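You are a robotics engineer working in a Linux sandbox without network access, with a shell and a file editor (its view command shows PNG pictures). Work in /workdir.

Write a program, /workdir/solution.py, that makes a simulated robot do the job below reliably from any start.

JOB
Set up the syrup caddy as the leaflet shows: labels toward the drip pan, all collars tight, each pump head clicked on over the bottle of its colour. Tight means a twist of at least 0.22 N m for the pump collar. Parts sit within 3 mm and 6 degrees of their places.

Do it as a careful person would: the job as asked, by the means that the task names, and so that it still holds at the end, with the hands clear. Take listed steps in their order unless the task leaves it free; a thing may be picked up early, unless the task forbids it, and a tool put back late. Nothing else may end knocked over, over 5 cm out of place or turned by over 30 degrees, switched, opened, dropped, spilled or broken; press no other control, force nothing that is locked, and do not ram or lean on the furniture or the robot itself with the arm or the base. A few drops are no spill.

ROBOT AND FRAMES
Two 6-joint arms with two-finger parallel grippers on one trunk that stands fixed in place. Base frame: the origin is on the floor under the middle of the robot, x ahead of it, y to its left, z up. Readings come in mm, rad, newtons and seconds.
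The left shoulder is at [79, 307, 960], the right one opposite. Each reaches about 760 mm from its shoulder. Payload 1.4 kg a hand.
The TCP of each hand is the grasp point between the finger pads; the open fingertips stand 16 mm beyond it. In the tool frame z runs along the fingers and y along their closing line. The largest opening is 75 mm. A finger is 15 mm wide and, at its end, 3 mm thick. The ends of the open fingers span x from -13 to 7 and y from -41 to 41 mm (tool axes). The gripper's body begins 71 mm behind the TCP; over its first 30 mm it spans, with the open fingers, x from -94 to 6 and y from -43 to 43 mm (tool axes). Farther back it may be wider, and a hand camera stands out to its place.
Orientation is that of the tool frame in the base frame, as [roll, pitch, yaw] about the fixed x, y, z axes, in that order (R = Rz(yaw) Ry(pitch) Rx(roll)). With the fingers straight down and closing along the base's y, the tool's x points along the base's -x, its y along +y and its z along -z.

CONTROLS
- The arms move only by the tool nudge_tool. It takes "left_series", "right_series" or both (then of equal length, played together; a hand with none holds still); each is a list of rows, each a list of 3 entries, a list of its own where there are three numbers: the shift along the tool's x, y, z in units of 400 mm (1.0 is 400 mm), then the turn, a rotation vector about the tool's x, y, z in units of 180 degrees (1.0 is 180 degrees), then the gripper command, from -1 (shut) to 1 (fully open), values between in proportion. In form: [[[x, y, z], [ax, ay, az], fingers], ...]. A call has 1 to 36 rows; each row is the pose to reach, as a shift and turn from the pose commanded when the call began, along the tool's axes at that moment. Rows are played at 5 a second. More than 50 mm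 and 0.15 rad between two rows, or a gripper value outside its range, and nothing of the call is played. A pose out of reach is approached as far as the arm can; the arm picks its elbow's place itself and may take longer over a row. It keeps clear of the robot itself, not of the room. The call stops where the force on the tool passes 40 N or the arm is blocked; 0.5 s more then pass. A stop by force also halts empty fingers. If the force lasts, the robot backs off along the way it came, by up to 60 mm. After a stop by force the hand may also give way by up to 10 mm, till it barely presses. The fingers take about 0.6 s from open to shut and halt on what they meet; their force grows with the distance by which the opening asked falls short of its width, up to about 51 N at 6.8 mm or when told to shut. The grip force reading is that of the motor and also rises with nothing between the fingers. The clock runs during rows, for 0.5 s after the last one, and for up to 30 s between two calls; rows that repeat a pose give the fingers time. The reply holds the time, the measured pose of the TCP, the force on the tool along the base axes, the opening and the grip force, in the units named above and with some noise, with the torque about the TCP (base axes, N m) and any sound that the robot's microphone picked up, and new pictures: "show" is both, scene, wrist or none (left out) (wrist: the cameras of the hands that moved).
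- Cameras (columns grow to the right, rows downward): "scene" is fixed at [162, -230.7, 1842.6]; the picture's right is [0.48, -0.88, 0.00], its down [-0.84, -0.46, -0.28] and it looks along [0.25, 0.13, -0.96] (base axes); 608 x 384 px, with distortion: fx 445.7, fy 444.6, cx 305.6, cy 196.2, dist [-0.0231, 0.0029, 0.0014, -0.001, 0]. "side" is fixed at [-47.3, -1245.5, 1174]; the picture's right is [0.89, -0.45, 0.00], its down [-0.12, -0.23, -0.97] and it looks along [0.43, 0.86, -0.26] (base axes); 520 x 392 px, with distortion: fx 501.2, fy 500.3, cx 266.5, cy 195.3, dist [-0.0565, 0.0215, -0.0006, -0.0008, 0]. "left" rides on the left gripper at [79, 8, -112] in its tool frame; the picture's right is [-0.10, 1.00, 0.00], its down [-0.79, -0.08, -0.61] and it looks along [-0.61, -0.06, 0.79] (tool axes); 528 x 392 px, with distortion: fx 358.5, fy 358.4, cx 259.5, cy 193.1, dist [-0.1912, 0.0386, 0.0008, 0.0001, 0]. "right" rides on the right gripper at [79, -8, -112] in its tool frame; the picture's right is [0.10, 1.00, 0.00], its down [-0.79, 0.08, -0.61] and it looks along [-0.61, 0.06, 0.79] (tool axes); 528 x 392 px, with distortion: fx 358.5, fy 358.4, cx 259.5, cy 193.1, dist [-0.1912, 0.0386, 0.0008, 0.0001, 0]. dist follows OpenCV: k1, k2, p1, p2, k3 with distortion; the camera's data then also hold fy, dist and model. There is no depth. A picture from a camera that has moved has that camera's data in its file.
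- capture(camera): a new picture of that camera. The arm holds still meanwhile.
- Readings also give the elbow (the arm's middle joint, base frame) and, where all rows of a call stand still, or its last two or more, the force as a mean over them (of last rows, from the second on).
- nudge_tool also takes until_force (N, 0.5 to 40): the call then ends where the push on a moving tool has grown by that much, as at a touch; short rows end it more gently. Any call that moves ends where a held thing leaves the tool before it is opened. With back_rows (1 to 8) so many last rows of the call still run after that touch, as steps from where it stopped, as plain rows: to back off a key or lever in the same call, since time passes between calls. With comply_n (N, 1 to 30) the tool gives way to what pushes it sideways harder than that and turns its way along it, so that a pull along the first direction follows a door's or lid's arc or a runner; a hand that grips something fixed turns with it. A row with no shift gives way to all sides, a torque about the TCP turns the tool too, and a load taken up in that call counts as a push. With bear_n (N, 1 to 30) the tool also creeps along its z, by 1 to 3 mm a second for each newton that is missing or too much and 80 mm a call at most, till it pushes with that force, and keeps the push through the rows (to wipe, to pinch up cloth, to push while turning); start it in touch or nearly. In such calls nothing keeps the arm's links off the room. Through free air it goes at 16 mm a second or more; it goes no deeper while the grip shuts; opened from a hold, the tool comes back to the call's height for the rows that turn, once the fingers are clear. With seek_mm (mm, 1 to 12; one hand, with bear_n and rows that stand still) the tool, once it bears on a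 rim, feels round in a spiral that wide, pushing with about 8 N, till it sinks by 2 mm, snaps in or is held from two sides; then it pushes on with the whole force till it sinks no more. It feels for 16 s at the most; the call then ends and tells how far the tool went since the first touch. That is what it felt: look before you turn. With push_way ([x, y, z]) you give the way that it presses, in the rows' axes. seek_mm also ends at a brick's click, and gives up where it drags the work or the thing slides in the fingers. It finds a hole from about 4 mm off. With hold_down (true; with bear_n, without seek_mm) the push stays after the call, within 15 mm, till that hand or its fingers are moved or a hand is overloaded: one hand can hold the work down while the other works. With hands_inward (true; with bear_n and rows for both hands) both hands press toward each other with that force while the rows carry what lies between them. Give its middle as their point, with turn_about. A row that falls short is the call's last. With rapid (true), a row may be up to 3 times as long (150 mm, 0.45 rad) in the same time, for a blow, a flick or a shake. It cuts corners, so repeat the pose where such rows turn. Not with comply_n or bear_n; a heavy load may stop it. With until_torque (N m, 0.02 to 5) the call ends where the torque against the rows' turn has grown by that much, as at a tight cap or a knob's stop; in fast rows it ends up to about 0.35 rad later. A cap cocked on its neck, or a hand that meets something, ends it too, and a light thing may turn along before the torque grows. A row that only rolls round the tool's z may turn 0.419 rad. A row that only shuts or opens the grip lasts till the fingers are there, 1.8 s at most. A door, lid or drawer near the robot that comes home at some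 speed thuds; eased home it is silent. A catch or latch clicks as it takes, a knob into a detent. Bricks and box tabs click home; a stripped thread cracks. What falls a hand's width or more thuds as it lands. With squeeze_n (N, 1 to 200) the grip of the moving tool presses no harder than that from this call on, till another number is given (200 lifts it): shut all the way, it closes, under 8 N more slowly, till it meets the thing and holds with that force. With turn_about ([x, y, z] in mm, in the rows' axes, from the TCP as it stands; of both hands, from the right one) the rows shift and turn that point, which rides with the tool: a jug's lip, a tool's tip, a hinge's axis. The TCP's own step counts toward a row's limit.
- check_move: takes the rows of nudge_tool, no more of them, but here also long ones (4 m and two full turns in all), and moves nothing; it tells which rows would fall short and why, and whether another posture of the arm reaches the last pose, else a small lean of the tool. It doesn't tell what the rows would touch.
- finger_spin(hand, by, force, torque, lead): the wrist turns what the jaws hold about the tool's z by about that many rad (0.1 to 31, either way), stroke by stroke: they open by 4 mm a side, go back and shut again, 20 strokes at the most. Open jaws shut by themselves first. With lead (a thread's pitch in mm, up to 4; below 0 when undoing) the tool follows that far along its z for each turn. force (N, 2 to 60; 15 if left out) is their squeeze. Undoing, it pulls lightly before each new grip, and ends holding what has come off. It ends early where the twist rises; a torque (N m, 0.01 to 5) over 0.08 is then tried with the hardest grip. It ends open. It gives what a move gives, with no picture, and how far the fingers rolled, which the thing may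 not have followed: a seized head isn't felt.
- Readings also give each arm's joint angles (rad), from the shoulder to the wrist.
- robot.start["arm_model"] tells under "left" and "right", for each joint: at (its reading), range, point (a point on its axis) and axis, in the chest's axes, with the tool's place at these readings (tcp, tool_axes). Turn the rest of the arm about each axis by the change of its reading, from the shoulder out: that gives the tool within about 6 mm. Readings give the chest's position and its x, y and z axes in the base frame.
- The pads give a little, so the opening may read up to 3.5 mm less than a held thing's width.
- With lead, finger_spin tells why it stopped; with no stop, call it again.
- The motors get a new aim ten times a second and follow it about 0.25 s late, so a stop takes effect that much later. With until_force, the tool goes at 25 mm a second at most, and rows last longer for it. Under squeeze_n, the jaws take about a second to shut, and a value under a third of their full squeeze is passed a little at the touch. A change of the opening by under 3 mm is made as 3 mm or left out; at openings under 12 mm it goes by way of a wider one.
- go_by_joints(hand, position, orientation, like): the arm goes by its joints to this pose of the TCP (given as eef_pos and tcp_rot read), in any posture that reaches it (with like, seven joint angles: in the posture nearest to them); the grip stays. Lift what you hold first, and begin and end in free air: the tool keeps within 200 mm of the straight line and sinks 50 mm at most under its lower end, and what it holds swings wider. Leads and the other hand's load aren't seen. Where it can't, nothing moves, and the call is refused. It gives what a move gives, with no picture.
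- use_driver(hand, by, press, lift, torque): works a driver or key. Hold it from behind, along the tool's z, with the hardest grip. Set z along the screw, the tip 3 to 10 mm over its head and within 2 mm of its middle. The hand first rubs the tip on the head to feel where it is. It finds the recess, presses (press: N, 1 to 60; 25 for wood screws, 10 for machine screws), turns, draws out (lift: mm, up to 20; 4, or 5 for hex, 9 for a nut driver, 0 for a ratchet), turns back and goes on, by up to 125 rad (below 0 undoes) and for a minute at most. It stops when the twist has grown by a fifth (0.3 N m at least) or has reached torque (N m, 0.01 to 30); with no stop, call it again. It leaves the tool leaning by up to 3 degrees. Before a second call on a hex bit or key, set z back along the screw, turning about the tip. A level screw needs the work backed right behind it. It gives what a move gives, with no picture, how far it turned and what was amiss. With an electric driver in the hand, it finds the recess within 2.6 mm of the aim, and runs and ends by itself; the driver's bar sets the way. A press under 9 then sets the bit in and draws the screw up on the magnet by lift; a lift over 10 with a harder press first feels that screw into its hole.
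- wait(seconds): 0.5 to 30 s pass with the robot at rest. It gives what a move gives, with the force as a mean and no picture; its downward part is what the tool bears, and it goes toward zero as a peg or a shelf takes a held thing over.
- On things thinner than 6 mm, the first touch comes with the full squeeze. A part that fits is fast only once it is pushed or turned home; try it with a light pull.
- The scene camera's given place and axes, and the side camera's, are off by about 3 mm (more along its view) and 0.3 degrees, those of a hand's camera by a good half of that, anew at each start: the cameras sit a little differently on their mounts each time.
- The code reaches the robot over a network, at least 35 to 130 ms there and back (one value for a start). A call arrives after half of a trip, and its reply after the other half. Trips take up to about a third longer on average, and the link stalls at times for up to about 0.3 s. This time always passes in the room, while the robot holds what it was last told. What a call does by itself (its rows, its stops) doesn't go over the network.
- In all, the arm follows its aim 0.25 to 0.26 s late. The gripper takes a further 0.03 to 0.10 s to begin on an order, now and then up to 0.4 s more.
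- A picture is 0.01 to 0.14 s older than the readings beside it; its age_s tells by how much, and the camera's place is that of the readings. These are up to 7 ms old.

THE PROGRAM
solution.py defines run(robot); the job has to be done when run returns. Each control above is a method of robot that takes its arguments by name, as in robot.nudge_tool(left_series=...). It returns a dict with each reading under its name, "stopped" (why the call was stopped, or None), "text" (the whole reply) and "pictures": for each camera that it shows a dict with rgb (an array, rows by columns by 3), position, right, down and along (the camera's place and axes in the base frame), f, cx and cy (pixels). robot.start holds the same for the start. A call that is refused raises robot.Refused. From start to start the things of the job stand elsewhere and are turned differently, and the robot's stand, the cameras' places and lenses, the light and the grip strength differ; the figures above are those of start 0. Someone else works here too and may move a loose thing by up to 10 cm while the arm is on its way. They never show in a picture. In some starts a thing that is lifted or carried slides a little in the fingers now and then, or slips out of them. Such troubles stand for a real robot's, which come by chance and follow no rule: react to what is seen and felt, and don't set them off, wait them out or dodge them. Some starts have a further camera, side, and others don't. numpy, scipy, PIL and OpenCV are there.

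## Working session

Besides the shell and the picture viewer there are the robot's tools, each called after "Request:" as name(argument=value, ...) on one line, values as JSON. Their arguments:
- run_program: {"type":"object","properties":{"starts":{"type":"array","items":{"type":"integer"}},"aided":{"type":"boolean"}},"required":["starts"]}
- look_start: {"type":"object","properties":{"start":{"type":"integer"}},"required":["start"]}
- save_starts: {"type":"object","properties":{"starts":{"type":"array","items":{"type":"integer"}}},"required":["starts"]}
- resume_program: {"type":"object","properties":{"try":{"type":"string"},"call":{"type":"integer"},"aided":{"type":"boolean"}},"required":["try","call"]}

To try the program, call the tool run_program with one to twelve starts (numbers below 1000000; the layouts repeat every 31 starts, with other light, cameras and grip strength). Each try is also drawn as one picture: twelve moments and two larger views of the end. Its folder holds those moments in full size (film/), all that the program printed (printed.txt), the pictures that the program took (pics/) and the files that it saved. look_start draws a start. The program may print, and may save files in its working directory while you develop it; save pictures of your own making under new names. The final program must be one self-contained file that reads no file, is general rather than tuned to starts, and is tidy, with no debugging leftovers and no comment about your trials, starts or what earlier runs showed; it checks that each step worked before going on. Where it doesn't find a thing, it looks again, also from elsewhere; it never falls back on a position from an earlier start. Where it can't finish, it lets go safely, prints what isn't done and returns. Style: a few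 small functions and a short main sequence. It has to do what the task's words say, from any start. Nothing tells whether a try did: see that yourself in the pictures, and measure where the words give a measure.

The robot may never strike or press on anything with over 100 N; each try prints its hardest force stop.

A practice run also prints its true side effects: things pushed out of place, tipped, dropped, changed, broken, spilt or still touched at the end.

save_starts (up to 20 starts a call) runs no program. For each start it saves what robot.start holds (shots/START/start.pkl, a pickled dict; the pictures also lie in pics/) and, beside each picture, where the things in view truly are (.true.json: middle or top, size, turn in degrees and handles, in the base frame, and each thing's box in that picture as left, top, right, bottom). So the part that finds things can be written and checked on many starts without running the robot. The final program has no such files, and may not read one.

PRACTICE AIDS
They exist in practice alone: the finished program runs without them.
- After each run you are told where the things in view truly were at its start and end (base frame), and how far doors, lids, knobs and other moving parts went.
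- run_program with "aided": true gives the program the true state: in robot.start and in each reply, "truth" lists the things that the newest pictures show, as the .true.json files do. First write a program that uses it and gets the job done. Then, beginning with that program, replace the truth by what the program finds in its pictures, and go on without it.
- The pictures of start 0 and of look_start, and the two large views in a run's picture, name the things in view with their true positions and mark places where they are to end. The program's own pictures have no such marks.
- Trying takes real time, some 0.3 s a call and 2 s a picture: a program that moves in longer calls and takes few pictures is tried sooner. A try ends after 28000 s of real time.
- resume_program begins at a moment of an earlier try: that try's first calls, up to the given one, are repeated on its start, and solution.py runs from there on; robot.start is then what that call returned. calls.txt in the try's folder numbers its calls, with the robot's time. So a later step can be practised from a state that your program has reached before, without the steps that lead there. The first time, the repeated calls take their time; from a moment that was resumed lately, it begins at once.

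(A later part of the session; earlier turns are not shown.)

Request:
run_program(starts=[63,69,73,76,77,78,79,82,83,84,88,91], aided=true)

```text
start 63: the program ran to its end; ended at 429 s after 282 calls; force stops 0; side effects: none; picture: runs/021_start63/film.png
truly, at the start (base frame, mm): syrup caddy middle [574.0, -161.0, 761.0], turned 103.0 degrees; yellow syrup bottle middle [514.0, 44.0, 803.0], turned 72.0 degrees; syrup pump middle [495.0, -345.0, 819.0], turned -93.0 degrees; red syrup bottle middle [464.0, 253.0, 803.0], turned 87.0 degrees; syrup pump middle [555.0, -348.0, 819.0], turned -93.0 degrees; blue syrup bottle middle [592.0, 85.0, 803.0], turned 35.0 degrees; syrup pump middle [615.0, -351.0, 819.0], turned -93.0 degrees; steel drip pan middle [441.0, -161.0, 749.0], turned -86.0 degrees; pump collar middle [367.0, 228.0, 748.0], turned 95.0 degrees; yellow pump head middle [455.0, 112.0, 752.0], turned 68.0 degrees; pump collar middle [596.0, 240.0, 748.0], turned 157.0 degrees; red pump head middle [385.0, 145.0, 752.0], turned 21.0 degrees; pump collar middle [365.0, -149.0, 748.0], turned -165.0 degrees; blue pump head middle [373.0, 341.0, 752.0], turned -71.0 degrees; white welcome box right lid wing middle [444.0, 462.0, 741.0], turned to 0.0 degrees (shut 90.0, open 0.0); white welcome box right back ear middle [435.0, 576.0, 741.0], turned to 0.0 degrees (shut 90.0, open 0.0)
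truly, at the end (base frame, mm): syrup caddy middle [473.0, -148.0, 761.0], turned 103.0 degrees; yellow syrup bottle middle [514.0, 44.0, 803.0], turned 72.0 degrees; syrup pump middle [495.0, -345.0, 819.0], turned -93.0 degrees; red syrup bottle middle [464.0, 253.0, 803.0], turned 87.0 degrees; syrup pump middle [555.0, -348.0, 819.0], turned -93.0 degrees; blue syrup bottle middle [592.0, 85.0, 803.0], turned 35.0 degrees; syrup pump middle [615.0, -351.0, 819.0], turned -93.0 degrees; steel drip pan middle [534.0, 342.0, 752.0], turned 1.0 degrees; pump collar middle [367.0, 228.0, 748.0], turned 95.0 degrees; yellow pump head middle [455.0, 112.0, 752.0], turned 68.0 degrees; pump collar middle [596.0, 240.0, 748.0], turned 157.0 degrees; red pump head middle [385.0, 145.0, 752.0], turned 21.0 degrees; pump collar middle [365.0, -149.0, 748.0], turned -165.0 degrees; blue pump head middle [373.0, 341.0, 752.0], turned -71.0 degrees; white welcome box right lid wing middle [444.0, 462.0, 742.0], turned to 0.0 degrees (shut 90.0, open 0.0); white welcome box right back ear middle [435.0, 576.0, 742.0], turned to -0.0 degrees (shut 90.0, open 0.0)
truly, parts that move: white welcome box right lid wing turns from 90 (shut) to 0 (open) degrees: 0 at the start, 0 to 0 on the way, 0 at the end; white welcome box right back ear turns from 90 (shut) to 0 (open) degrees: 0 at the start, 0 to 0 on the way, -0 at the end; white welcome box lid flap turns from 90 (shut) to 0 (open) degrees: 0 at the start, -0.1 to 0 on the way, -0.1 at the end; white welcome box lid turns from 90 (shut) to 0 (open) degrees: 0 at the start, 0 to 0 on the way, 0 at the end
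put_pan: stopped in row 6 (left hand): the held thing left the tool; the commanded pose is now the measured one
put_pan: no good grip was found for the pan
put_pan: no good grip was found for the pan
put_pan: stopped in row 6 (left hand): the held thing left the tool; the commanded pose is now the measured one
put_pan: no good grip was found for the pan
Not done: put_pan
Not done: bring_near
Not done: put_bottle yellow
Not done: put_bottle red
Not done: put_bottle blue
Not done: put_pump yellow
Not done: put_pump red
Not done: put_pump blue
Not done: put_collar yellow
Not done: put_collar red
Not done: put_collar blue
Not done: tighten_collar yellow
Not done: tighten_collar red
Not done: tighten_collar blue
Not done: put_head yellow
Not done: put_head red
Not done: put_head blue

start 69: the program ran to its end; ended at 1244 s after 657 calls; force stops 0; side effects: none; picture: runs/021_start69/film.png
truly, at the start (base frame, mm): syrup caddy middle [545.0, -38.0, 761.0], turned -84.0 degrees; yellow syrup bottle middle [594.0, 185.0, 803.0], turned -123.0 degrees; syrup pump middle [420.0, -278.0, 819.0], turned -73.0 degrees; red syrup bottle middle [596.0, 280.0, 803.0], turned -117.0 degrees; syrup pump middle [478.0, -260.0, 819.0], turned -73.0 degrees; blue syrup bottle middle [391.0, 132.0, 803.0], turned 111.0 degrees; syrup pump middle [535.0, -243.0, 819.0], turned -73.0 degrees; steel drip pan middle [318.0, -17.0, 749.0], turned 95.0 degrees; pump collar middle [420.0, -39.0, 748.0], turned 90.0 degrees; yellow pump head middle [347.0, 214.0, 752.0], turned 123.0 degrees; pump collar middle [522.0, 139.0, 748.0], turned -80.0 degrees; red pump head middle [400.0, 339.0, 752.0], turned -146.0 degrees; pump collar middle [426.0, -98.0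, 748.0], turned 84.0 degrees; blue pump head middle [426.0, 238.0, 752.0], turned -60.0 degrees; pump rack middle [478.0, -260.0, 796.0], turned 17.0 degrees; white welcome box lid flap middle [495.0, 409.0, 741.0], turned to 0.0 degrees (shut 90.0, open 0.0)
truly, at the end (base frame, mm): syrup caddy middle [412.0, -44.0, 761.0], turned -88.0 degrees; yellow syrup bottle middle [437.0, 35.0, 815.0], turned -88.0 degrees; syrup pump middle [437.0, 35.0, 845.0], turned -28.0 degrees; red syrup bottle middle [441.0, -42.0, 815.0], turned -88.0 degrees; syrup pump middle [441.0, -43.0, 845.0], turned -42.0 degrees; blue syrup bottle middle [443.0, -121.0, 815.0], turned -89.0 degrees; syrup pump middle [443.0, -121.0, 845.0], turned -45.0 degrees; steel drip pan middle [374.0, -44.0, 761.0], turned 92.0 degrees; pump collar middle [441.0, -42.0, 876.0], turned 15.0 degrees; yellow pump head middle [423.0, 34.0, 913.0], turned -88.0 degrees; pump collar middle [443.0, -121.0, 876.0], turned -128.0 degrees; red pump head middle [427.0, -43.0, 912.0], turned -89.0 degrees; pump collar middle [437.0, 35.0, 876.0], turned 88.0 degrees; blue pump head middle [429.0, -121.0, 912.0], turned -89.0 degrees; white welcome box right lid wing middle [394.0, 512.0, 741.0], turned to 0.0 degrees (shut 90.0, open 0.0); white welcome box lid middle [495.0, 515.0, 741.0], turned to 0.0 degrees (shut 90.0, open 0.0)
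truly, parts that move: white welcome box lid flap turns from 90 (shut) to 0 (open) degrees: 0 at the start, 0 to 0 on the way, 0 at the end; white welcome box right lid wing turns from 90 (shut) to 0 (open) degrees: 0 at the start, 0 to 0 on the way, 0 at the end; white welcome box lid turns from 90 (shut) to 0 (open) degrees: 0 at the start, 0 to 0 on the way, 0 at the end; white welcome box right back ear turns from 90 (shut) to 0 (open) degrees: 0 at the start, 0 to 0 on the way, 0 at the end

start 73: the program ran to its end; ended at 1287 s after 695 calls; force stops 0; side effects: none; picture: runs/021_start73/film.png
truly, at the start (base frame, mm): syrup caddy middle [617.0, -65.0, 761.0], turned -89.0 degrees; yellow syrup bottle middle [495.0, 114.0, 803.0], turned 42.0 degrees; syrup pump middle [444.0, -303.0, 819.0], turned -103.0 degrees; red syrup bottle middle [616.0, 280.0, 803.0], turned -97.0 degrees; syrup pump middle [502.0, -316.0, 819.0], turned -103.0 degrees; blue syrup bottle middle [414.0, 346.0, 803.0], turned -14.0 degrees; syrup pump middle [561.0, -329.0, 819.0], turned -103.0 degrees; steel drip pan middle [480.0, -126.0, 749.0], turned 90.0 degrees; pump collar middle [617.0, 355.0, 748.0], turned 178.0 degrees; yellow pump head middle [439.0, 266.0, 752.0], turned -9.0 degrees; pump collar middle [629.0, 201.0, 748.0], turned 10.0 degrees; red pump head middle [415.0, 25.0, 752.0], turned 154.0 degrees; pump collar middle [392.0, 122.0, 748.0], turned 87.0 degrees; blue pump head middle [543.0, 207.0, 752.0], turned -120.0 degrees; white welcome box right lid wing middle [444.0, 512.0, 741.0], turned to 0.0 degrees (shut 90.0, open 0.0); white welcome box right back ear middle [435.0, 626.0, 741.0], turned to 0.0 degrees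 (shut 90.0, open 0.0)
truly, at the end (base frame, mm): syrup caddy middle [429.0, -112.0, 761.0], turned -90.0 degrees; yellow syrup bottle middle [458.0, -34.0, 815.0], turned -91.0 degrees; syrup pump middle [458.0, -34.0, 845.0], turned -79.0 degrees; red syrup bottle middle [458.0, -112.0, 815.0], turned -90.0 degrees; syrup pump middle [459.0, -112.0, 845.0], turned -77.0 degrees; blue syrup bottle middle [458.0, -190.0, 815.0], turned -91.0 degrees; syrup pump middle [457.0, -189.0, 845.0], turned -97.0 degrees; steel drip pan middle [391.0, -111.0, 761.0], turned 90.0 degrees; pump collar middle [458.0, -112.0, 876.0], turned 121.0 degrees; yellow pump head middle [444.0, -34.0, 912.0], turned -91.0 degrees; pump collar middle [458.0, -34.0, 876.0], turned -32.0 degrees; red pump head middle [444.0, -112.0, 912.0], turned -91.0 degrees; pump collar middle [458.0, -190.0, 876.0], turned 38.0 degrees; blue pump head middle [443.0, -189.0, 912.0], turned -90.0 degrees; white welcome box right lid wing middle [444.0, 512.0, 741.0], turned to 0.0 degrees (shut 90.0, open 0.0); white welcome box right back ear middle [435.0, 626.0, 741.0], turned to 0.0 degrees (shut 90.0, open 0.0)
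truly, parts that move: white welcome box right lid wing turns from 90 (shut) to 0 (open) degrees: 0 at the start, 0 to 0 on the way, 0 at the end; white welcome box right back ear turns from 90 (shut) to 0 (open) degrees: 0 at the start, 0 to 0 on the way, 0 at the end; white welcome box lid flap turns from 90 (shut) to 0 (open) degrees: 0 at the start, 0 to 0 on the way, 0 at the end; white welcome box lid turns from 90 (shut) to 0 (open) degrees: 0 at the start, 0 to 0 on the way, 0 at the end; white welcome box left lid wing turns from 90 (shut) to 0 (open) degrees: 0 at the start, 0 to 0 on the way, 0 at the end
put_bottle: the red bottle has moved
put_bottle: the arm fell short

start 76: the program ran to its end; ended at 1355 s after 724 calls; force stops 0; side effects: none; picture: runs/021_start76/film.png
truly, at the start (base frame, mm): syrup caddy middle [588.0, -128.0, 761.0], turned -77.0 degrees; yellow syrup bottle middle [669.0, 61.0, 803.0], turned 91.0 degrees; syrup pump middle [435.0, -331.0, 819.0], turned -91.0 degrees; red syrup bottle middle [495.0, 129.0, 803.0], turned 104.0 degrees; syrup pump middle [495.0, -331.0, 819.0], turned -91.0 degrees; blue syrup bottle middle [395.0, 229.0, 803.0], turned -60.0 degrees; syrup pump middle [555.0, -332.0, 819.0], turned -91.0 degrees; steel drip pan middle [419.0, -70.0, 749.0], turned -91.0 degrees; pump collar middle [364.0, 81.0, 748.0], turned 116.0 degrees; yellow pump head middle [378.0, 322.0, 752.0], turned 103.0 degrees; pump collar middle [550.0, 200.0, 748.0], turned 166.0 degrees; red pump head middle [583.0, 125.0, 752.0], turned -40.0 degrees; pump collar middle [348.0, -28.0, 748.0], turned -152.0 degrees; blue pump head middle [481.0, 278.0, 752.0], turned 144.0 degrees; pump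 rack middle [495.0, -331.0, 796.0], turned -1.0 degrees; white welcome box right lid wing middle [444.0, 462.0, 741.0], turned to 0.0 degrees (shut 90.0, open 0.0)
truly, at the end (base frame, mm): syrup caddy middle [429.0, -127.0, 761.0], turned -77.0 degrees; yellow syrup bottle middle [439.0, -44.0, 815.0], turned -77.0 degrees; syrup pump middle [440.0, -44.0, 845.0], turned -62.0 degrees; red syrup bottle middle [457.0, -119.0, 815.0], turned -77.0 degrees; syrup pump middle [458.0, -119.0, 845.0], turned -58.0 degrees; blue syrup bottle middle [475.0, -197.0, 815.0], turned -77.0 degrees; syrup pump middle [475.0, -196.0, 845.0], turned -77.0 degrees; steel drip pan middle [391.0, -134.0, 761.0], turned -77.0 degrees; pump collar middle [439.0, -44.0, 876.0], turned 74.0 degrees; yellow pump head middle [426.0, -47.0, 912.0], turned -77.0 degrees; pump collar middle [457.0, -119.0, 876.0], turned 120.0 degrees; red pump head middle [443.0, -123.0, 912.0], turned -77.0 degrees; pump collar middle [475.0, -197.0, 876.0], turned 178.0 degrees; blue pump head middle [461.0, -200.0, 912.0], turned -77.0 degrees; white welcome box right lid wing middle [444.0, 462.0, 741.0], turned to 0.0 degrees (shut 90.0, open 0.0); white welcome box right back ear middle [435.0, 576.0, 741.0], turned to 0.0 degrees (shut 90.0, open 0.0)
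truly, parts that move: white welcome box right lid wing turns from 90 (shut) to 0 (open) degrees: 0 at the start, 0 to 0 on the way, 0 at the end; white welcome box right back ear turns from 90 (shut) to 0 (open) degrees: 0 at the start, 0 to 0 on the way, 0 at the end; white welcome box lid flap turns from 90 (shut) to 0 (open) degrees: 0 at the start, 0 to 0 on the way, 0 at the end; white welcome box lid turns from 90 (shut) to 0 (open) degrees: 0 at the start, 0 to 0 on the way, 0 at the end

start 77: the program ran to its end; ended at 1325 s after 704 calls; force stops 0; side effects: none; picture: runs/021_start77/film.png
truly, at the start (base frame, mm): syrup caddy middle [596.0, -144.0, 761.0], turned -77.0 degrees; yellow syrup bottle middle [669.0, 32.0, 803.0], turned 90.0 degrees; syrup pump middle [440.0, -383.0, 819.0], turned -84.0 degrees; red syrup bottle middle [513.0, 190.0, 803.0], turned 0.0 degrees; syrup pump middle [500.0, -376.0, 819.0], turned -84.0 degrees; blue syrup bottle middle [562.0, 79.0, 803.0], turned -180.0 degrees; syrup pump middle [560.0, -370.0, 819.0], turned -84.0 degrees; steel drip pan middle [401.0, -168.0, 749.0], turned 78.0 degrees; pump collar middle [425.0, 311.0, 748.0], turned 97.0 degrees; yellow pump head middle [454.0, -16.0, 752.0], turned -48.0 degrees; pump collar middle [550.0, 274.0, 748.0], turned -180.0 degrees; red pump head middle [402.0, 159.0, 752.0], turned -6.0 degrees; pump collar middle [467.0, 251.0, 748.0], turned 8.0 degrees; blue pump head middle [593.0, 188.0, 752.0], turned 166.0 degrees; white welcome box right lid wing middle [444.0, 462.0, 741.0], turned to 0.0 degrees (shut 90.0, open 0.0); white welcome box right back ear middle [435.0, 576.0, 741.0], turned to 0.0 degrees (shut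 90.0, open 0.0)
truly, at the end (base frame, mm): syrup caddy middle [461.0, -190.0, 761.0], turned -80.0 degrees; yellow syrup bottle middle [476.0, -108.0, 815.0], turned -81.0 degrees; syrup pump middle [476.0, -108.0, 845.0], turned -49.0 degrees; red syrup bottle middle [489.0, -185.0, 815.0], turned -82.0 degrees; syrup pump middle [490.0, -185.0, 845.0], turned -68.0 degrees; blue syrup bottle middle [503.0, -262.0, 815.0], turned -81.0 degrees; syrup pump middle [503.0, -262.0, 845.0], turned -67.0 degrees; steel drip pan middle [424.0, -198.0, 761.0], turned 100.0 degrees; pump collar middle [476.0, -108.0, 876.0], turned 33.0 degrees; yellow pump head middle [461.0, -111.0, 912.0], turned -80.0 degrees; pump collar middle [489.0, -185.0, 876.0], turned 106.0 degrees; red pump head middle [475.0, -187.0, 912.0], turned -80.0 degrees; pump collar middle [503.0, -262.0, 876.0], turned -81.0 degrees; blue pump head middle [489.0, -264.0, 912.0], turned -80.0 degrees; white welcome box right lid wing middle [444.0, 462.0, 741.0], turned to 0.0 degrees (shut 90.0, open 0.0); white welcome box right back ear middle [435.0, 576.0, 741.0], turned to 0.0 degrees (shut 90.0, open 0.0)
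truly, parts that move: white welcome box right lid wing turns from 90 (shut) to 0 (open) degrees: 0 at the start, 0 to 0 on the way, 0 at the end; white welcome box right back ear turns from 90 (shut) to 0 (open) degrees: 0 at the start, 0 to 0 on the way, 0 at the end; white welcome box lid flap turns from 90 (shut) to 0 (open) degrees: 0 at the start, 0 to 0 on the way, 0 at the end; white welcome box lid turns from 90 (shut) to 0 (open) degrees: 0 at the start, 0 to 0 on the way, 0 at the end

start 78: the program ran to its end; ended at 1169 s after 571 calls; force stops 0; side effects: none; picture: runs/021_start78/film.png
truly, at the start (base frame, mm): syrup caddy middle [547.0, -265.0, 761.0], turned -83.0 degrees; yellow syrup bottle middle [569.0, -43.0, 803.0], turned -104.0 degrees; syrup pump middle [468.0, -467.0, 819.0], turned -91.0 degrees; red syrup bottle middle [495.0, 157.0, 803.0], turned 89.0 degrees; syrup pump middle [528.0, -468.0, 819.0], turned -91.0 degrees; blue syrup bottle middle [492.0, -50.0, 803.0], turned 38.0 degrees; syrup pump middle [588.0, -470.0, 819.0], turned -91.0 degrees; steel drip pan middle [382.0, -158.0, 749.0], turned -71.0 degrees; pump collar middle [339.0, 221.0, 748.0], turned -31.0 degrees; yellow pump head middle [608.0, 58.0, 752.0], turned -3.0 degrees; pump collar middle [398.0, 7.0, 748.0], turned 110.0 degrees; red pump head middle [344.0, 99.0, 752.0], turned -94.0 degrees; pump collar middle [415.0, 199.0, 748.0], turned 157.0 degrees; blue pump head middle [455.0, 34.0, 752.0], turned -178.0 degrees; white welcome box right back ear middle [385.0, 476.0, 741.0], turned to 0.0 degrees (shut 90.0, open 0.0); white welcome box right lid wing middle [394.0, 362.0, 741.0], turned to 0.0 degrees (shut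 90.0, open 0.0)
truly, at the end (base frame, mm): syrup caddy middle [480.0, -268.0, 761.0], turned -86.0 degrees; yellow syrup bottle middle [504.0, -188.0, 815.0], turned -87.0 degrees; syrup pump middle [504.0, -188.0, 845.0], turned -56.0 degrees; red syrup bottle middle [509.0, -265.0, 815.0], turned -86.0 degrees; syrup pump middle [510.0, -265.0, 845.0], turned -69.0 degrees; blue syrup bottle middle [514.0, -344.0, 815.0], turned -88.0 degrees; syrup pump middle [514.0, -345.0, 845.0], turned -93.0 degrees; steel drip pan middle [442.0, -270.0, 761.0], turned 94.0 degrees; pump collar middle [509.0, -265.0, 876.0], turned -101.0 degrees; yellow pump head middle [489.0, -189.0, 912.0], turned -86.0 degrees; pump collar middle [504.0, -188.0, 876.0], turned 78.0 degrees; red pump head middle [495.0, -266.0, 912.0], turned -86.0 degrees; pump collar middle [514.0, -344.0, 876.0], turned 77.0 degrees; blue pump head middle [499.0, -345.0, 912.0], turned -87.0 degrees; white welcome box right back ear middle [385.0, 476.0, 741.0], turned to 0.0 degrees (shut 90.0, open 0.0); white welcome box right side middle [385.0, 592.0, 741.0], turned to 0.0 degrees (shut 90.0, open 0.0)
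truly, parts that move: white welcome box right back ear turns from 90 (shut) to 0 (open) degrees: 0 at the start, 0 to 0 on the way, 0 at the end; white welcome box right lid wing turns from 90 (shut) to 0 (open) degrees: 0 at the start, 0 to 0 on the way, 0 at the end; white welcome box right side turns from 90 (shut) to 0 (open) degrees: 0 at the start, 0 to 0 on the way, 0 at the end; white welcome box lid flap turns from 90 (shut) to 0 (open) degrees: 0 at the start, 0 to 0 on the way, 0 at the end; white welcome box lid turns from 90 (shut) to 0 (open) degrees: 0 at the start, 0 to 0 on the way, 0 at the end

start 79: the program ran to its end; ended at 1120 s after 584 calls; force stops 0; side effects: none; picture: runs/021_start79/film.png
truly, at the start (base frame, mm): syrup caddy middle [518.0, -167.0, 761.0], turned -94.0 degrees; yellow syrup bottle middle [587.0, 84.0, 803.0], turned -110.0 degrees; syrup pump middle [465.0, -352.0, 819.0], turned -93.0 degrees; red syrup bottle middle [605.0, 249.0, 803.0], turned -99.0 degrees; syrup pump middle [525.0, -355.0, 819.0], turned -93.0 degrees; blue syrup bottle middle [515.0, 239.0, 803.0], turned 10.0 degrees; syrup pump middle [585.0, -359.0, 819.0], turned -93.0 degrees; steel drip pan middle [393.0, -79.0, 749.0], turned -80.0 degrees; pump collar middle [403.0, 231.0, 748.0], turned -149.0 degrees; yellow pump head middle [321.0, 131.0, 752.0], turned -12.0 degrees; pump collar middle [437.0, 307.0, 748.0], turned 61.0 degrees; red pump head middle [491.0, 4.0, 752.0], turned -75.0 degrees; pump collar middle [511.0, 95.0, 748.0], turned 170.0 degrees; blue pump head middle [399.0, 97.0, 752.0], turned -14.0 degrees; white welcome box right lid wing middle [394.0, 462.0, 741.0], turned to 0.0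 degrees (shut 90.0, open 0.0); white welcome box right back ear middle [385.0, 576.0, 741.0], turned to 0.0 degrees (shut 90.0, open 0.0)
truly, at the end (base frame, mm): syrup caddy middle [436.0, -163.0, 761.0], turned -91.0 degrees; yellow syrup bottle middle [466.0, -85.0, 815.0], turned -91.0 degrees; syrup pump middle [466.0, -85.0, 845.0], turned -63.0 degrees; red syrup bottle middle [464.0, -164.0, 815.0], turned -92.0 degrees; syrup pump middle [464.0, -163.0, 845.0], turned -76.0 degrees; blue syrup bottle middle [463.0, -241.0, 815.0], turned -91.0 degrees; syrup pump middle [463.0, -241.0, 845.0], turned -77.0 degrees; steel drip pan middle [397.0, -161.0, 761.0], turned -91.0 degrees; pump collar middle [463.0, -241.0, 876.0], turned 137.0 degrees; yellow pump head middle [452.0, -85.0, 912.0], turned -91.0 degrees; pump collar middle [466.0, -85.0, 876.0], turned 49.0 degrees; red pump head middle [450.0, -163.0, 912.0], turned -91.0 degrees; pump collar middle [464.0, -164.0, 876.0], turned 129.0 degrees; blue pump head middle [448.0, -240.0, 912.0], turned -91.0 degrees; white welcome box right lid wing middle [394.0, 462.0, 741.0], turned to 0.0 degrees (shut 90.0, open 0.0); white welcome box right back ear middle [385.0, 576.0, 741.0], turned to 0.0 degrees (shut 90.0, open 0.0)
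truly, parts that move: white welcome box right lid wing turns from 90 (shut) to 0 (open) degrees: 0 at the start, 0 to 0 on the way, 0 at the end; white welcome box right back ear turns from 90 (shut) to 0 (open) degrees: 0 at the start, 0 to 0 on the way, 0 at the end; white welcome box lid flap turns from 90 (shut) to 0 (open) degrees: 0 at the start, 0 to 0 on the way, 0 at the end; white welcome box lid turns from 90 (shut) to 0 (open) degrees: 0 at the start, 0 to 0 on the way, 0 at the end

start 82: the program ran to its end; ended at 1359 s after 697 calls; force stops 0; side effects: none; picture: runs/021_start82/film.png
truly, at the start (base frame, mm): syrup caddy middle [623.0, -13.0, 761.0], turned -92.0 degrees; yellow syrup bottle middle [478.0, 100.0, 803.0], turned 117.0 degrees; syrup pump middle [446.0, -252.0, 819.0], turned -97.0 degrees; red syrup bottle middle [545.0, 271.0, 803.0], turned 75.0 degrees; syrup pump middle [506.0, -260.0, 819.0], turned -97.0 degrees; blue syrup bottle middle [626.0, 217.0, 803.0], turned 16.0 degrees; syrup pump middle [565.0, -267.0, 819.0], turned -97.0 degrees; steel drip pan middle [424.0, -63.0, 749.0], turned -95.0 degrees; pump collar middle [374.0, 374.0, 748.0], turned -65.0 degrees; yellow pump head middle [656.0, 347.0, 752.0], turned 148.0 degrees; pump collar middle [365.0, 118.0, 748.0], turned -166.0 degrees; red pump head middle [477.0, 187.0, 752.0], turned 55.0 degrees; pump collar middle [399.0, 228.0, 748.0], turned 68.0 degrees; blue pump head middle [503.0, 353.0, 752.0], turned -111.0 degrees; white welcome box right lid wing middle [445.0, 562.0, 741.0], turned to 0.0 degrees (shut 90.0, open 0.0); pump rack middle [506.0, -260.0, 796.0], turned -7.0 degrees
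truly, at the end (base frame, mm): syrup caddy middle [423.0, -54.0, 761.0], turned -94.0 degrees; yellow syrup bottle middle [457.0, 21.0, 815.0], turned -95.0 degrees; syrup pump middle [458.0, 21.0, 845.0], turned -68.0 degrees; red syrup bottle middle [451.0, -56.0, 815.0], turned -95.0 degrees; syrup pump middle [451.0, -55.0, 845.0], turned -82.0 degrees; blue syrup bottle middle [446.0, -133.0, 815.0], turned -95.0 degrees; syrup pump middle [446.0, -133.0, 845.0], turned -84.0 degrees; steel drip pan middle [385.0, -50.0, 761.0], turned -94.0 degrees; pump collar middle [451.0, -56.0, 876.0], turned 159.0 degrees; yellow pump head middle [443.0, 22.0, 912.0], turned -94.0 degrees; pump collar middle [457.0, 21.0, 876.0], turned 119.0 degrees; red pump head middle [437.0, -54.0, 913.0], turned -95.0 degrees; pump collar middle [446.0, -133.0, 876.0], turned -3.0 degrees; blue pump head middle [431.0, -132.0, 912.0], turned -95.0 degrees; white welcome box right lid wing middle [445.0, 562.0, 741.0], turned to 0.0 degrees (shut 90.0, open 0.0); white welcome box right back ear middle [435.0, 676.0, 741.0], turned to 0.0 degrees (shut 90.0, open 0.0)
truly, parts that move: white welcome box right lid wing turns from 90 (shut) to 0 (open) degrees: 0 at the start, 0 to 0 on the way, 0 at the end; white welcome box right back ear turns from 90 (shut) to 0 (open) degrees: 0 at the start, 0 to 0 on the way, 0 at the end; white welcome box lid flap turns from 90 (shut) to 0 (open) degrees: 0 at the start, 0 to 0 on the way, 0 at the end; white welcome box lid turns from 90 (shut) to 0 (open) degrees: 0 at the start, 0 to 0 on the way, 0 at the end

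start 83: the program ran to its end; ended at 1249 s after 644 calls; force stops 0; side effects: none; picture: runs/021_start83/film.png
truly, at the start (base frame, mm): syrup caddy middle [555.0, -87.0, 761.0], turned 85.0 degrees; yellow syrup bottle middle [554.0, 101.0, 803.0], turned 23.0 degrees; syrup pump middle [439.0, -329.0, 819.0], turned -90.0 degrees; red syrup bottle middle [494.0, 227.0, 803.0], turned 101.0 degrees; syrup pump middle [499.0, -329.0, 819.0], turned -90.0 degrees; blue syrup bottle middle [393.0, 347.0, 803.0], turned -154.0 degrees; syrup pump middle [559.0, -329.0, 819.0], turned -90.0 degrees; steel drip pan middle [378.0, -81.0, 749.0], turned 59.0 degrees; pump collar middle [340.0, 239.0, 748.0], turned -33.0 degrees; yellow pump head middle [633.0, 107.0, 752.0], turned -179.0 degrees; pump collar middle [401.0, 112.0, 748.0], turned 70.0 degrees; red pump head middle [616.0, 181.0, 752.0], turned 0.0 degrees; pump collar middle [560.0, 232.0, 748.0], turned 170.0 degrees; blue pump head middle [322.0, 169.0, 752.0], turned 41.0 degrees; pump rack middle [499.0, -329.0, 796.0], turned 0.0 degrees; white welcome box lid flap middle [495.0, 409.0, 741.0], turned to 0.0 degrees (shut 90.0, open 0.0)
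truly, at the end (base frame, mm): syrup caddy middle [479.0, -107.0, 761.0], turned 93.0 degrees; yellow syrup bottle middle [455.0, -186.0, 815.0], turned 91.0 degrees; syrup pump middle [455.0, -186.0, 845.0], turned -76.0 degrees; red syrup bottle middle [451.0, -109.0, 815.0], turned 94.0 degrees; syrup pump middle [451.0, -109.0, 845.0], turned -67.0 degrees; blue syrup bottle middle [448.0, -31.0, 815.0], turned 90.0 degrees; syrup pump middle [447.0, -31.0, 845.0], turned -62.0 degrees; steel drip pan middle [516.0, -105.0, 761.0], turned 93.0 degrees; pump collar middle [451.0, -109.0, 876.0], turned -80.0 degrees; yellow pump head middle [470.0, -185.0, 912.0], turned 93.0 degrees; pump collar middle [455.0, -186.0, 876.0], turned 12.0 degrees; red pump head middle [609.0, -51.0, 749.0], turned -138.0 degrees; pump collar middle [448.0, -31.0, 876.0], turned 112.0 degrees; blue pump head middle [322.0, 169.0, 752.0], turned 41.0 degrees; white welcome box right lid wing middle [394.0, 512.0, 741.0], turned to 0.0 degrees (shut 90.0, open 0.0); white welcome box right back ear middle [385.0, 626.0, 741.0], turned to 0.0 degrees (shut 90.0, open 0.0)
truly, parts that move: white welcome box lid flap turns from 90 (shut) to 0 (open) degrees: 0 at the start, 0 to 0 on the way, 0 at the end; white welcome box right lid wing turns from 90 (shut) to 0 (open) degrees: 0 at the start, 0 to 0 on the way, 0 at the end; white welcome box right back ear turns from 90 (shut) to 0 (open) degrees: 0 at the start, 0 to 0 on the way, 0 at the end; white welcome box lid turns from 90 (shut) to 0 (open) degrees: 0 at the start, 0 to 0 on the way, 0 at the end
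put_head: the red head does not show where it was
put_head: the red head does not show where it was
put_head: the red head does not show where it was
put_head: the red head does not show where it was
put_head: the red head does not show where it was
Not done: put_head red
Not done: put_head blue

start 84: the program ran to its end; ended at 1213 s after 621 calls; force stops 0; side effects: none; picture: runs/021_start84/film.png
truly, at the start (base frame, mm): syrup caddy middle [561.0, -66.0, 761.0], turned -92.0 degrees; yellow syrup bottle middle [417.0, 189.0, 803.0], turned -9.0 degrees; syrup pump middle [412.0, -277.0, 819.0], turned -86.0 degrees; red syrup bottle middle [551.0, 347.0, 803.0], turned -169.0 degrees; syrup pump middle [472.0, -272.0, 819.0], turned -86.0 degrees; blue syrup bottle middle [546.0, 161.0, 803.0], turned -118.0 degrees; syrup pump middle [532.0, -268.0, 819.0], turned -86.0 degrees; steel drip pan middle [447.0, 8.0, 749.0], turned -86.0 degrees; pump collar middle [423.0, 435.0, 748.0], turned 75.0 degrees; yellow pump head middle [371.0, -78.0, 752.0], turned -124.0 degrees; pump collar middle [463.0, 366.0, 748.0], turned 26.0 degrees; red pump head middle [515.0, 266.0, 752.0], turned -113.0 degrees; pump collar middle [362.0, 127.0, 748.0], turned 81.0 degrees; blue pump head middle [385.0, 266.0, 752.0], turned 175.0 degrees; pump rack middle [472.0, -272.0, 796.0], turned 4.0 degrees; white welcome box right lid wing middle [445.0, 562.0, 741.0], turned to 0.0 degrees (shut 90.0, open 0.0)
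truly, at the end (base frame, mm): syrup caddy middle [435.0, -53.0, 761.0], turned -95.0 degrees; yellow syrup bottle middle [469.0, 23.0, 815.0], turned -95.0 degrees; syrup pump middle [470.0, 23.0, 845.0], turned -66.0 degrees; red syrup bottle middle [463.0, -56.0, 815.0], turned -95.0 degrees; syrup pump middle [464.0, -56.0, 845.0], turned -68.0 degrees; blue syrup bottle middle [457.0, -133.0, 815.0], turned -96.0 degrees; syrup pump middle [457.0, -132.0, 845.0], turned -67.0 degrees; steel drip pan middle [397.0, -49.0, 761.0], turned -95.0 degrees; pump collar middle [463.0, -56.0, 876.0], turned 60.0 degrees; yellow pump head middle [455.0, 24.0, 913.0], turned -95.0 degrees; pump collar middle [457.0, -133.0, 876.0], turned -56.0 degrees; red pump head middle [449.0, -55.0, 912.0], turned -95.0 degrees; pump collar middle [469.0, 23.0, 876.0], turned 120.0 degrees; blue pump head middle [443.0, -131.0, 912.0], turned -95.0 degrees; white welcome box right lid wing middle [445.0, 562.0, 741.0], turned to 0.0 degrees (shut 90.0, open 0.0); white welcome box right back ear middle [435.0, 676.0, 741.0], turned to 0.0 degrees (shut 90.0, open 0.0)
truly, parts that move: white welcome box right lid wing turns from 90 (shut) to 0 (open) degrees: 0 at the start, 0 to 0 on the way, 0 at the end; white welcome box right back ear turns from 90 (shut) to 0 (open) degrees: 0 at the start, 0 to 0 on the way, 0 at the end; white welcome box lid flap turns from 90 (shut) to 0 (open) degrees: 0 at the start, 0 to 0 on the way, 0 at the end; white welcome box lid turns from 90 (shut) to 0 (open) degrees: 0 at the start, 0 to 0 on the way, 0 at the end

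start 88: the program ran to its end; ended at 1452 s after 769 calls; force stops 0; side effects: none; picture: runs/021_start88/film.png
truly, at the start (base frame, mm): syrup caddy middle [560.0, 64.0, 761.0], turned -101.0 degrees; yellow syrup bottle middle [651.0, 292.0, 803.0], turned 52.0 degrees; syrup pump middle [444.0, -275.0, 819.0], turned -92.0 degrees; red syrup bottle middle [564.0, 331.0, 803.0], turned 97.0 degrees; syrup pump middle [504.0, -277.0, 819.0], turned -92.0 degrees; blue syrup bottle middle [462.0, 274.0, 803.0], turned 153.0 degrees; syrup pump middle [564.0, -279.0, 819.0], turned -92.0 degrees; steel drip pan middle [524.0, -156.0, 749.0], turned -19.0 degrees; pump collar middle [431.0, 139.0, 748.0], turned 70.0 degrees; yellow pump head middle [546.0, 252.0, 752.0], turned -93.0 degrees; pump collar middle [411.0, 356.0, 748.0], turned 103.0 degrees; red pump head middle [382.0, -15.0, 752.0], turned 38.0 degrees; pump collar middle [414.0, 59.0, 748.0], turned -132.0 degrees; blue pump head middle [377.0, 278.0, 752.0], turned -175.0 degrees; pump rack middle [504.0, -277.0, 796.0], turned -2.0 degrees; white welcome box right lid wing middle [444.0, 562.0, 741.0], turned to 0.0 degrees (shut 90.0, open 0.0)
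truly, at the end (base frame, mm): syrup caddy middle [449.0, 26.0, 761.0], turned -100.0 degrees; yellow syrup bottle middle [489.0, 98.0, 815.0], turned -101.0 degrees; syrup pump middle [490.0, 98.0, 845.0], turned -84.0 degrees; red syrup bottle middle [476.0, 21.0, 815.0], turned -101.0 degrees; syrup pump middle [477.0, 21.0, 845.0], turned -49.0 degrees; blue syrup bottle middle [463.0, -56.0, 815.0], turned -101.0 degrees; syrup pump middle [463.0, -56.0, 845.0], turned -57.0 degrees; steel drip pan middle [411.0, 31.0, 761.0], turned 80.0 degrees; pump collar middle [476.0, 21.0, 876.0], turned 32.0 degrees; yellow pump head middle [475.0, 101.0, 913.0], turned -101.0 degrees; pump collar middle [463.0, -56.0, 876.0], turned 94.0 degrees; red pump head middle [463.0, 23.0, 912.0], turned -100.0 degrees; pump collar middle [489.0, 98.0, 876.0], turned 161.0 degrees; blue pump head middle [449.0, -53.0, 912.0], turned -100.0 degrees; white welcome box right lid wing middle [444.0, 562.0, 741.0], turned to 0.0 degrees (shut 90.0, open 0.0); white welcome box right back ear middle [435.0, 676.0, 741.0], turned to 0.0 degrees (shut 90.0, open 0.0)
truly, parts that move: white welcome box right lid wing turns from 90 (shut) to 0 (open) degrees: 0 at the start, 0 to 0 on the way, 0 at the end; white welcome box right back ear turns from 90 (shut) to 0 (open) degrees: 0 at the start, 0 to 0 on the way, 0 at the end; white welcome box lid flap turns from 90 (shut) to 0 (open) degrees: 0 at the start, 0 to 0 on the way, 0 at the end; white welcome box lid turns from 90 (shut) to 0 (open) degrees: 0 at the start, 0 to 0 on the way, 0 at the end
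bring_near: the red head does not show where it was
put_collar: the collar does not go all the way down

start 91: the program ran to its end; ended at 1492 s after 814 calls; force stops 0; side effects: none; picture: runs/021_start91/film.png
truly, at the start (base frame, mm): syrup caddy middle [544.0, -73.0, 761.0], turned 97.0 degrees; yellow syrup bottle middle [358.0, 258.0, 803.0], turned -179.0 degrees; syrup pump middle [414.0, -313.0, 819.0], turned -90.0 degrees; red syrup bottle middle [576.0, 269.0, 803.0], turned -2.0 degrees; syrup pump middle [474.0, -313.0, 819.0], turned -90.0 degrees; blue syrup bottle middle [445.0, 121.0, 803.0], turned -52.0 degrees; syrup pump middle [534.0, -313.0, 819.0], turned -90.0 degrees; steel drip pan middle [402.0, -28.0, 749.0], turned -95.0 degrees; pump collar middle [346.0, 378.0, 748.0], turned -63.0 degrees; yellow pump head middle [510.0, 324.0, 752.0], turned -30.0 degrees; pump collar middle [308.0, -8.0, 748.0], turned 127.0 degrees; red pump head middle [336.0, 164.0, 752.0], turned 123.0 degrees; pump collar middle [313.0, -141.0, 748.0], turned 60.0 degrees; blue pump head middle [587.0, 104.0, 752.0], turned -74.0 degrees; pump rack middle [474.0, -313.0, 796.0], turned 0.0 degrees; white welcome box lid flap middle [495.0, 409.0, 741.0], turned to 0.0 degrees (shut 90.0, open 0.0)
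truly, at the end (base frame, mm): syrup caddy middle [466.0, -17.0, 761.0], turned 99.0 degrees; yellow syrup bottle middle [452.0, -98.0, 815.0], turned 99.0 degrees; syrup pump middle [452.0, -98.0, 845.0], turned -68.0 degrees; red syrup bottle middle [439.0, -21.0, 815.0], turned 98.0 degrees; syrup pump middle [439.0, -21.0, 845.0], turned -53.0 degrees; blue syrup bottle middle [427.0, 55.0, 815.0], turned 99.0 degrees; syrup pump middle [428.0, 55.0, 845.0], turned -51.0 degrees; steel drip pan middle [504.0, -10.0, 761.0], turned -81.0 degrees; pump collar middle [427.0, 55.0, 876.0], turned 158.0 degrees; yellow pump head middle [467.0, -95.0, 912.0], turned 100.0 degrees; pump collar middle [439.0, -21.0, 876.0], turned 59.0 degrees; red pump head middle [454.0, -18.0, 913.0], turned 99.0 degrees; pump collar middle [452.0, -98.0, 876.0], turned -37.0 degrees; blue pump head middle [442.0, 58.0, 913.0], turned 99.0 degrees; white welcome box right lid wing middle [394.0, 512.0, 741.0], turned to 0.0 degrees (shut 90.0, open 0.0); pump rack middle [472.0, -314.0, 796.0], turned 0.0 degrees
truly, parts that move: white welcome box lid flap turns from 90 (shut) to 0 (open) degrees: 0 at the start, 0 to 0 on the way, 0 at the end; white welcome box right lid wing turns from 90 (shut) to 0 (open) degrees: 0 at the start, 0 to 0 on the way, 0 at the end; white welcome box right back ear turns from 90 (shut) to 0 (open) degrees: 0 at the start, 0 to 0 on the way, 0 at the end; white welcome box lid turns from 90 (shut) to 0 (open) degrees: 0 at the start, 0 to 0 on the way, 0 at the end
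put_pan: there is no way to reach the pan or its place
put_pan: the caddy does not show where it was
```

```bash
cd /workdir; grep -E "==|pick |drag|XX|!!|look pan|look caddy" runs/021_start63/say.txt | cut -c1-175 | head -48
```

```text
[0 0s] == survey real 0 cpu 0
[12 28s] == put_pan real 54 cpu 7
[12 28s] pick pan left tilt 35 cost 33.47 to [520. 165. 740.]
[16 42s]   look pan q=0.90 true[ 441 -161  749] z740 yaw-86 tilt0 e-t[ 3.1 -3.4  0.1] dyaw -1.0 | caddy 0.84
[18 44s]   look pan q=0.88 true[ 441 -161  749] z740 yaw-86 tilt0 e-t[ 2.9 -3.2 -0.1] dyaw -1.0 | caddy 0.79
[24 54s] !! nudge_tool ('stopped in row 6 (left hand): the held thing left the tool; the commanded pose is now the measured one', [])
[25 55s] XX stopped in row 6 (left hand): the held thing left the tool; the commanded pose is now the measured one
[30 65s] pick pan left tilt 35 cost 33.51 to [520. 165. 740.]
[33 76s]   look pan q=0.91 true[ 442 -157  749] z740 yaw-86 tilt0 e-t[ 2.1 -5.  -0.7] dyaw -1.1 | caddy 0.81
[35 78s]   look pan q=0.88 true[ 442 -157  749] z740 yaw-86 tilt0 e-t[ 2.  -4.9 -0.8] dyaw -1.1 | caddy 0.79
[40 91s]   look pan q=0.72 true[513 168 769] z758 yaw0 tilt1 e-t[ 3.  -2.2 -0.3] dyaw -0.5 | caddy None
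[46 99s]   look pan q=0.76 true[514 164 749] z740 yaw0 tilt0 e-t[ 3.9 -0.5 -0.2] dyaw 0.1 | caddy None
[46 99s] drag [-105.   20.]
[50 110s]   look caddy q=0.81 true[ 574 -161  761] z740 yaw103 tilt0 e-t[ 3.  -2.1 -0.1] dyaw -0.3 | caddy 0.81
[52 112s]   look caddy q=0.80 true[ 574 -161  761] z740 yaw103 tilt0 e-t[ 2.9 -2.1 -0. ] dyaw -0.3 | caddy 0.80
[66 133s]   look caddy q=0.79 true[ 473 -148  761] z740 yaw103 tilt0 e-t[ 2.5 -0.8  0. ] dyaw -0.6 | caddy 0.79
[69 136s]   look caddy q=0.86 true[ 473 -148  761] z740 yaw103 tilt0 e-t[ 3.  -0.8  0. ] dyaw -0.6 | caddy 0.86
[69 136s]   dragged, off [-4.2  5.6] over 0.00
[69 136s] pick pan left tilt 20 cost 32.36 to [540. 345. 740.]
[72 146s]   look pan q=0.75 true[514 164 749] z740 yaw0 tilt0 e-t[ 3.3 -0.4 -0. ] dyaw 0.1 | caddy None
[74 148s]   look pan q=0.71 true[514 164 749] z740 yaw0 tilt0 e-t[ 3.3 -0.2 -0.1] dyaw 0.0 | caddy None
[79 159s]   look pan q=0.72 true[536 347 769] z760 yaw0 tilt0 e-t[4.  2.  0.2] dyaw -0.7 | caddy None
[85 167s]   look pan q=0.81 true[535 341 752] z743 yaw0 tilt0 e-t[ 5.   1.2 -2.9] dyaw -0.1 | caddy None
[85 167s] pick pan left tilt 20 cost 32.34 to [540. 345. 740.]
[87 170s]   look pan q=0.81 true[535 341 752] z743 yaw0 tilt0 e-t[ 4.9  1.1 -2.8] dyaw -0.1 | caddy None
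[89 172s]   look pan q=0.76 true[535 341 752] z743 yaw0 tilt0 e-t[ 4.9  1.1 -2.7] dyaw -0.0 | caddy None
[96 181s]   look pan q=0.71 true[538 342 773] z763 yaw0 tilt0 e-t[ 3.8  1.6 -2. ] dyaw -0.4 | caddy None
[102 189s]   look pan q=0.80 true[534 344 752] z743 yaw1 tilt0 e-t[ 4.1  1.8 -2.9] dyaw -0.8 | caddy None
[102 189s] pick pan left tilt 20 cost 32.35 to [540. 345. 740.]
[104 192s]   look pan q=0.81 true[534 344 752] z743 yaw1 tilt0 e-t[ 4.1  1.8 -2.9] dyaw -0.7 | caddy None
[106 194s]   look pan q=0.77 true[534 344 752] z743 yaw1 tilt0 e-t[ 4.   1.8 -2.8] dyaw -0.7 | caddy None
[111 201s]   look pan q=0.73 true[536 344 774] z764 yaw1 tilt0 e-t[ 3.8  1.8 -2.4] dyaw -0.4 | caddy None
[117 209s]   look pan q=0.80 true[535 344 752] z743 yaw0 tilt0 e-t[ 4.6  1.5 -2.9] dyaw -0.5 | caddy None
[117 209s] pick pan left tilt 20 cost 32.35 to [540. 345. 740.]
[119 211s]   look pan q=0.81 true[535 344 752] z743 yaw0 tilt0 e-t[ 4.5  1.4 -2.9] dyaw -0.4 | caddy None
[121 214s]   look pan q=0.77 true[535 344 752] z743 yaw0 tilt0 e-t[ 4.4  1.5 -2.8] dyaw -0.3 | caddy None
[126 221s]   look pan q=0.72 true[536 344 770] z760 yaw0 tilt0 e-t[ 3.8  1.7 -2.2] dyaw -0.6 | caddy None
[132 229s]   look pan q=0.78 true[534 342 752] z743 yaw1 tilt0 e-t[ 3.9  2.6 -2.9] dyaw -0.0 | caddy None
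[132 229s] XX no good grip was found for the pan
[132 229s] pick pan left tilt 20 cost 32.35 to [540. 345. 740.]
[134 231s]   look pan q=0.80 true[534 342 752] z743 yaw1 tilt0 e-t[ 3.9  2.6 -2.8] dyaw -0.0 | caddy None
[136 233s]   look pan q=0.76 true[534 342 752] z743 yaw1 tilt0 e-t[ 3.8  2.4 -2.8] dyaw -0.1 | caddy None
[145 245s]   look pan q=0.74 true[535 341 770] z761 yaw0 tilt0 e-t[ 3.3  2.2 -1.6] dyaw 0.2 | caddy None
[151 252s]   look pan q=0.83 true[533 343 752] z743 yaw0 tilt0 e-t[ 3.8  1.5 -3. ] dyaw -0.7 | caddy None
[151 252s] pick pan left tilt 20 cost 32.35 to [540. 345. 740.]
[153 255s]   look pan q=0.82 true[533 343 752] z743 yaw0 tilt0 e-t[ 3.7  1.5 -2.9] dyaw -0.7 | caddy None
[155 257s]   look pan q=0.76 true[533 343 752] z743 yaw0 tilt0 e-t[ 3.7  1.5 -2.8] dyaw -0.7 | caddy None
[161 266s]   look pan q=0.71 true[537 343 772] z762 yaw0 tilt0 e-t[ 3.7  3.7 -2.6] dyaw -0.3 | caddy None
```

```bash
cd /workdir && grep -A45 "== put_head 1" runs/021_start83/say.txt | cut -c1-190
```

```text
[564 1086s] == put_head 1 real 1834 cpu 65
[564 1086s] pick red head left tilt 30 cost 4.64 to [380.  88. 740.]
[567 1096s]   look red head q=0.75 true[616 181 752] z740 yaw0 tilt0 e-t[-10.2  -3.8   0.4] dyaw -0.7 | caddy 0.61
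[569 1098s]   look red head q=0.69 true[616 181 752] z740 yaw0 tilt0 e-t[-10.2  -3.8   0.4] dyaw -0.6 | caddy 0.62
[572 1103s]   reached miss [ 1.5  0.2 -0.5]
[574 1106s]   picked w 25.90
[576 1110s]   look red head q=0.92 true[407  94 770] z758 yaw91 tilt0 e-t[-12.1  -2.3   0.5] dyaw -1.2 | caddy 0.69
[578 1113s]    f [-0.  -0.  -1.5]  tip[376.6  90.2 750.9] lag[-5.4 -0.7 -9.3] F[-2.9, 1.3, 5.0] M[0.01, -0.03, -0.06] w25.9
[582 1117s]   look red head q=0.76 true[404  93 752] z740 yaw91 tilt0 e-t[-12.5  -2.7   0.5] dyaw -0.3 | caddy 0.77
[582 1117s] pick red head right tilt 15 cost 1.62 to [ 439. -112.  901.]
[586 1127s]   look red head q=0.72 true[404  93 752] z740 yaw91 tilt0 e-t[-12.5  -2.7   0.5] dyaw -0.3 | caddy 0.65
[588 1129s]   look red head q=0.72 true[404  93 752] z740 yaw91 tilt0 e-t[-12.6  -2.7   0.6] dyaw -0.3 | caddy 0.69
[590 1132s]   reached miss [-0.2 -0.1  2.9]
[592 1136s]   picked w 25.60
[595 1141s]   look red head q=0.69 true[ 469 -107  934] z922 yaw93 tilt0 e-t[-13.9  -3.5   1. ] dyaw -1.0 | caddy 0.57 rel [ 0.3 -1.5 22.1 -0.1  0.1 -0.1]
[599 1146s]   lined [-0.6  1.  14.2  0.2  0.2 -0. ]
[600 1148s]    h [ 1.2 -2.3 10.8 -0.4 -0.2  0. ]
[601 1149s]    h [ 1.  -2.1  9.8 -0.7 -0.4 -0. ]
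[602 1151s]    h [ 1.1 -1.7  8.2 -0.6 -0.2  0.2]
[605 1154s]   look red head q=0.66 true[ 468 -107  933] z920 yaw93 tilt1 e-t[-13.3  -3.4   0.6] dyaw -0.9 | caddy 0.56 rel [ 0.4 -1.1 20.6 -0.2 -0.1 -0. ]
[610 1159s]   lined [ 0.3 -1.1 18.5 -0.3 -0.1 -0. ]
[611 1162s]    h [ 1.4 -2.3 11.4 -0.6 -0.3 -0. ]
[612 1164s]    h [ 1.4 -2.1  9.5 -0.6 -0.3  0.1]
[613 1165s]    h [ 1.  -1.8  7.9 -0.5 -0.2  0. ]
[614 1168s]   bear 14 [ 1.2 -2.2  7.2 -1.3 -0.5  0. ] tip[ 440.7 -110.8  914.5] lag[-13.9  -8.1 -40.5] F[-1.9, -0.4, 14.3] M[-0.11, 0.2, -0.01] w25.6
[615 1171s]   bear 22 [ 1.6 -2.5  4.5 -1.5 -0.8 -0.1] tip[ 440.9 -110.4  911.8] lag[-24.  -13.7 -50.3] F[-1.6, -0.4, 23.5] M[-0.16, 0.22, 0.0] w25.6
[616 1174s]   bear 30 [  9.  -19.5 -38.2  -2.7  -1.5   0.4] tip[ 457.2 -102.5  868.9] lag[-44.4 -27.9 -18.6] F[0.9, -0.2, 23.8] M[-0.08, 0.3, -0.03] w25.9
[617 1178s]   bear 30 [ 12.1 -34.6 -49.9  -6.7  -2.3   0.1] tip[471.6 -98.9 857.1] lag[-56.  -29.5   5.2] F[-1.1, 0.1, 19.0] M[-0.06, 0.13, 0.13] w25.9
[618 1178s]   fitted [ 12.9 -38.7 -63.4  -6.7  -2.1  -0.2] tip[475.6 -98.  843.5] lag[-3.7  2.  16.3] F[1.0, 0.6, -2.1] M[0.05, 0.0, -0.01] w25.6
[622 1183s]   look red head q=0.01 true[609 -51 749] z728 yaw-138 tilt83 e-t[-155.5  -59.8  163.9] dyaw -129.9 | caddy 0.58
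[625 1187s]   look red head q=0.12 true[609 -51 749] z728 yaw-138 tilt83 e-t[-155.5  -59.8  163.9] dyaw -129.9 | caddy None
[625 1187s] XX the red head does not show where it was
[627 1191s]   find red head [(1.03, 589, -72)] was None None
[627 1191s] pick red head right tilt 30 cost 4.65 to [380.  88. 740.]
[630 1200s]   find red head [(0.71, 588, -74), (0.71, 588, -74)] was [588.7 -73.1] 0.20
[630 1200s]   look red head q=0.20 true[609 -51 749] z728 yaw-138 tilt83 e-t[-20.4  -7.6   3.5] dyaw -41.7 | caddy 0.74
[630 1200s] XX the red head does not show where it was
[632 1206s]   find red head [(1.04, 589, -72)] was None None
[632 1206s] pick red head right tilt 30 cost 4.65 to [380.  88. 740.]
[634 1214s]   find red head [(0.73, 588, -69), (0.7, 588, -73)] was [588.7 -73.1] 0.22
[634 1214s]   look red head q=0.22 true[609 -51 749] z728 yaw-138 tilt83 e-t[-20.3  -7.6   3.5] dyaw -42.0 | caddy 0.73
[634 1214s] XX the red head does not show where it was
[636 1220s]   find red head [(1.03, 589, -72)] was None None
[636 1220s] pick red head right tilt 30 cost 4.65 to [380.  88. 740.]
[638 1228s]   find red head [(0.77, 588, -70), (0.76, 588, -70)] was [588.8 -73.3] 0.18
[638 1228s]   look red head q=0.18 true[609 -51 749] z728 yaw-138 tilt83 e-t[-20.2  -7.8   3.5] dyaw -41.9 | caddy 0.72
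```

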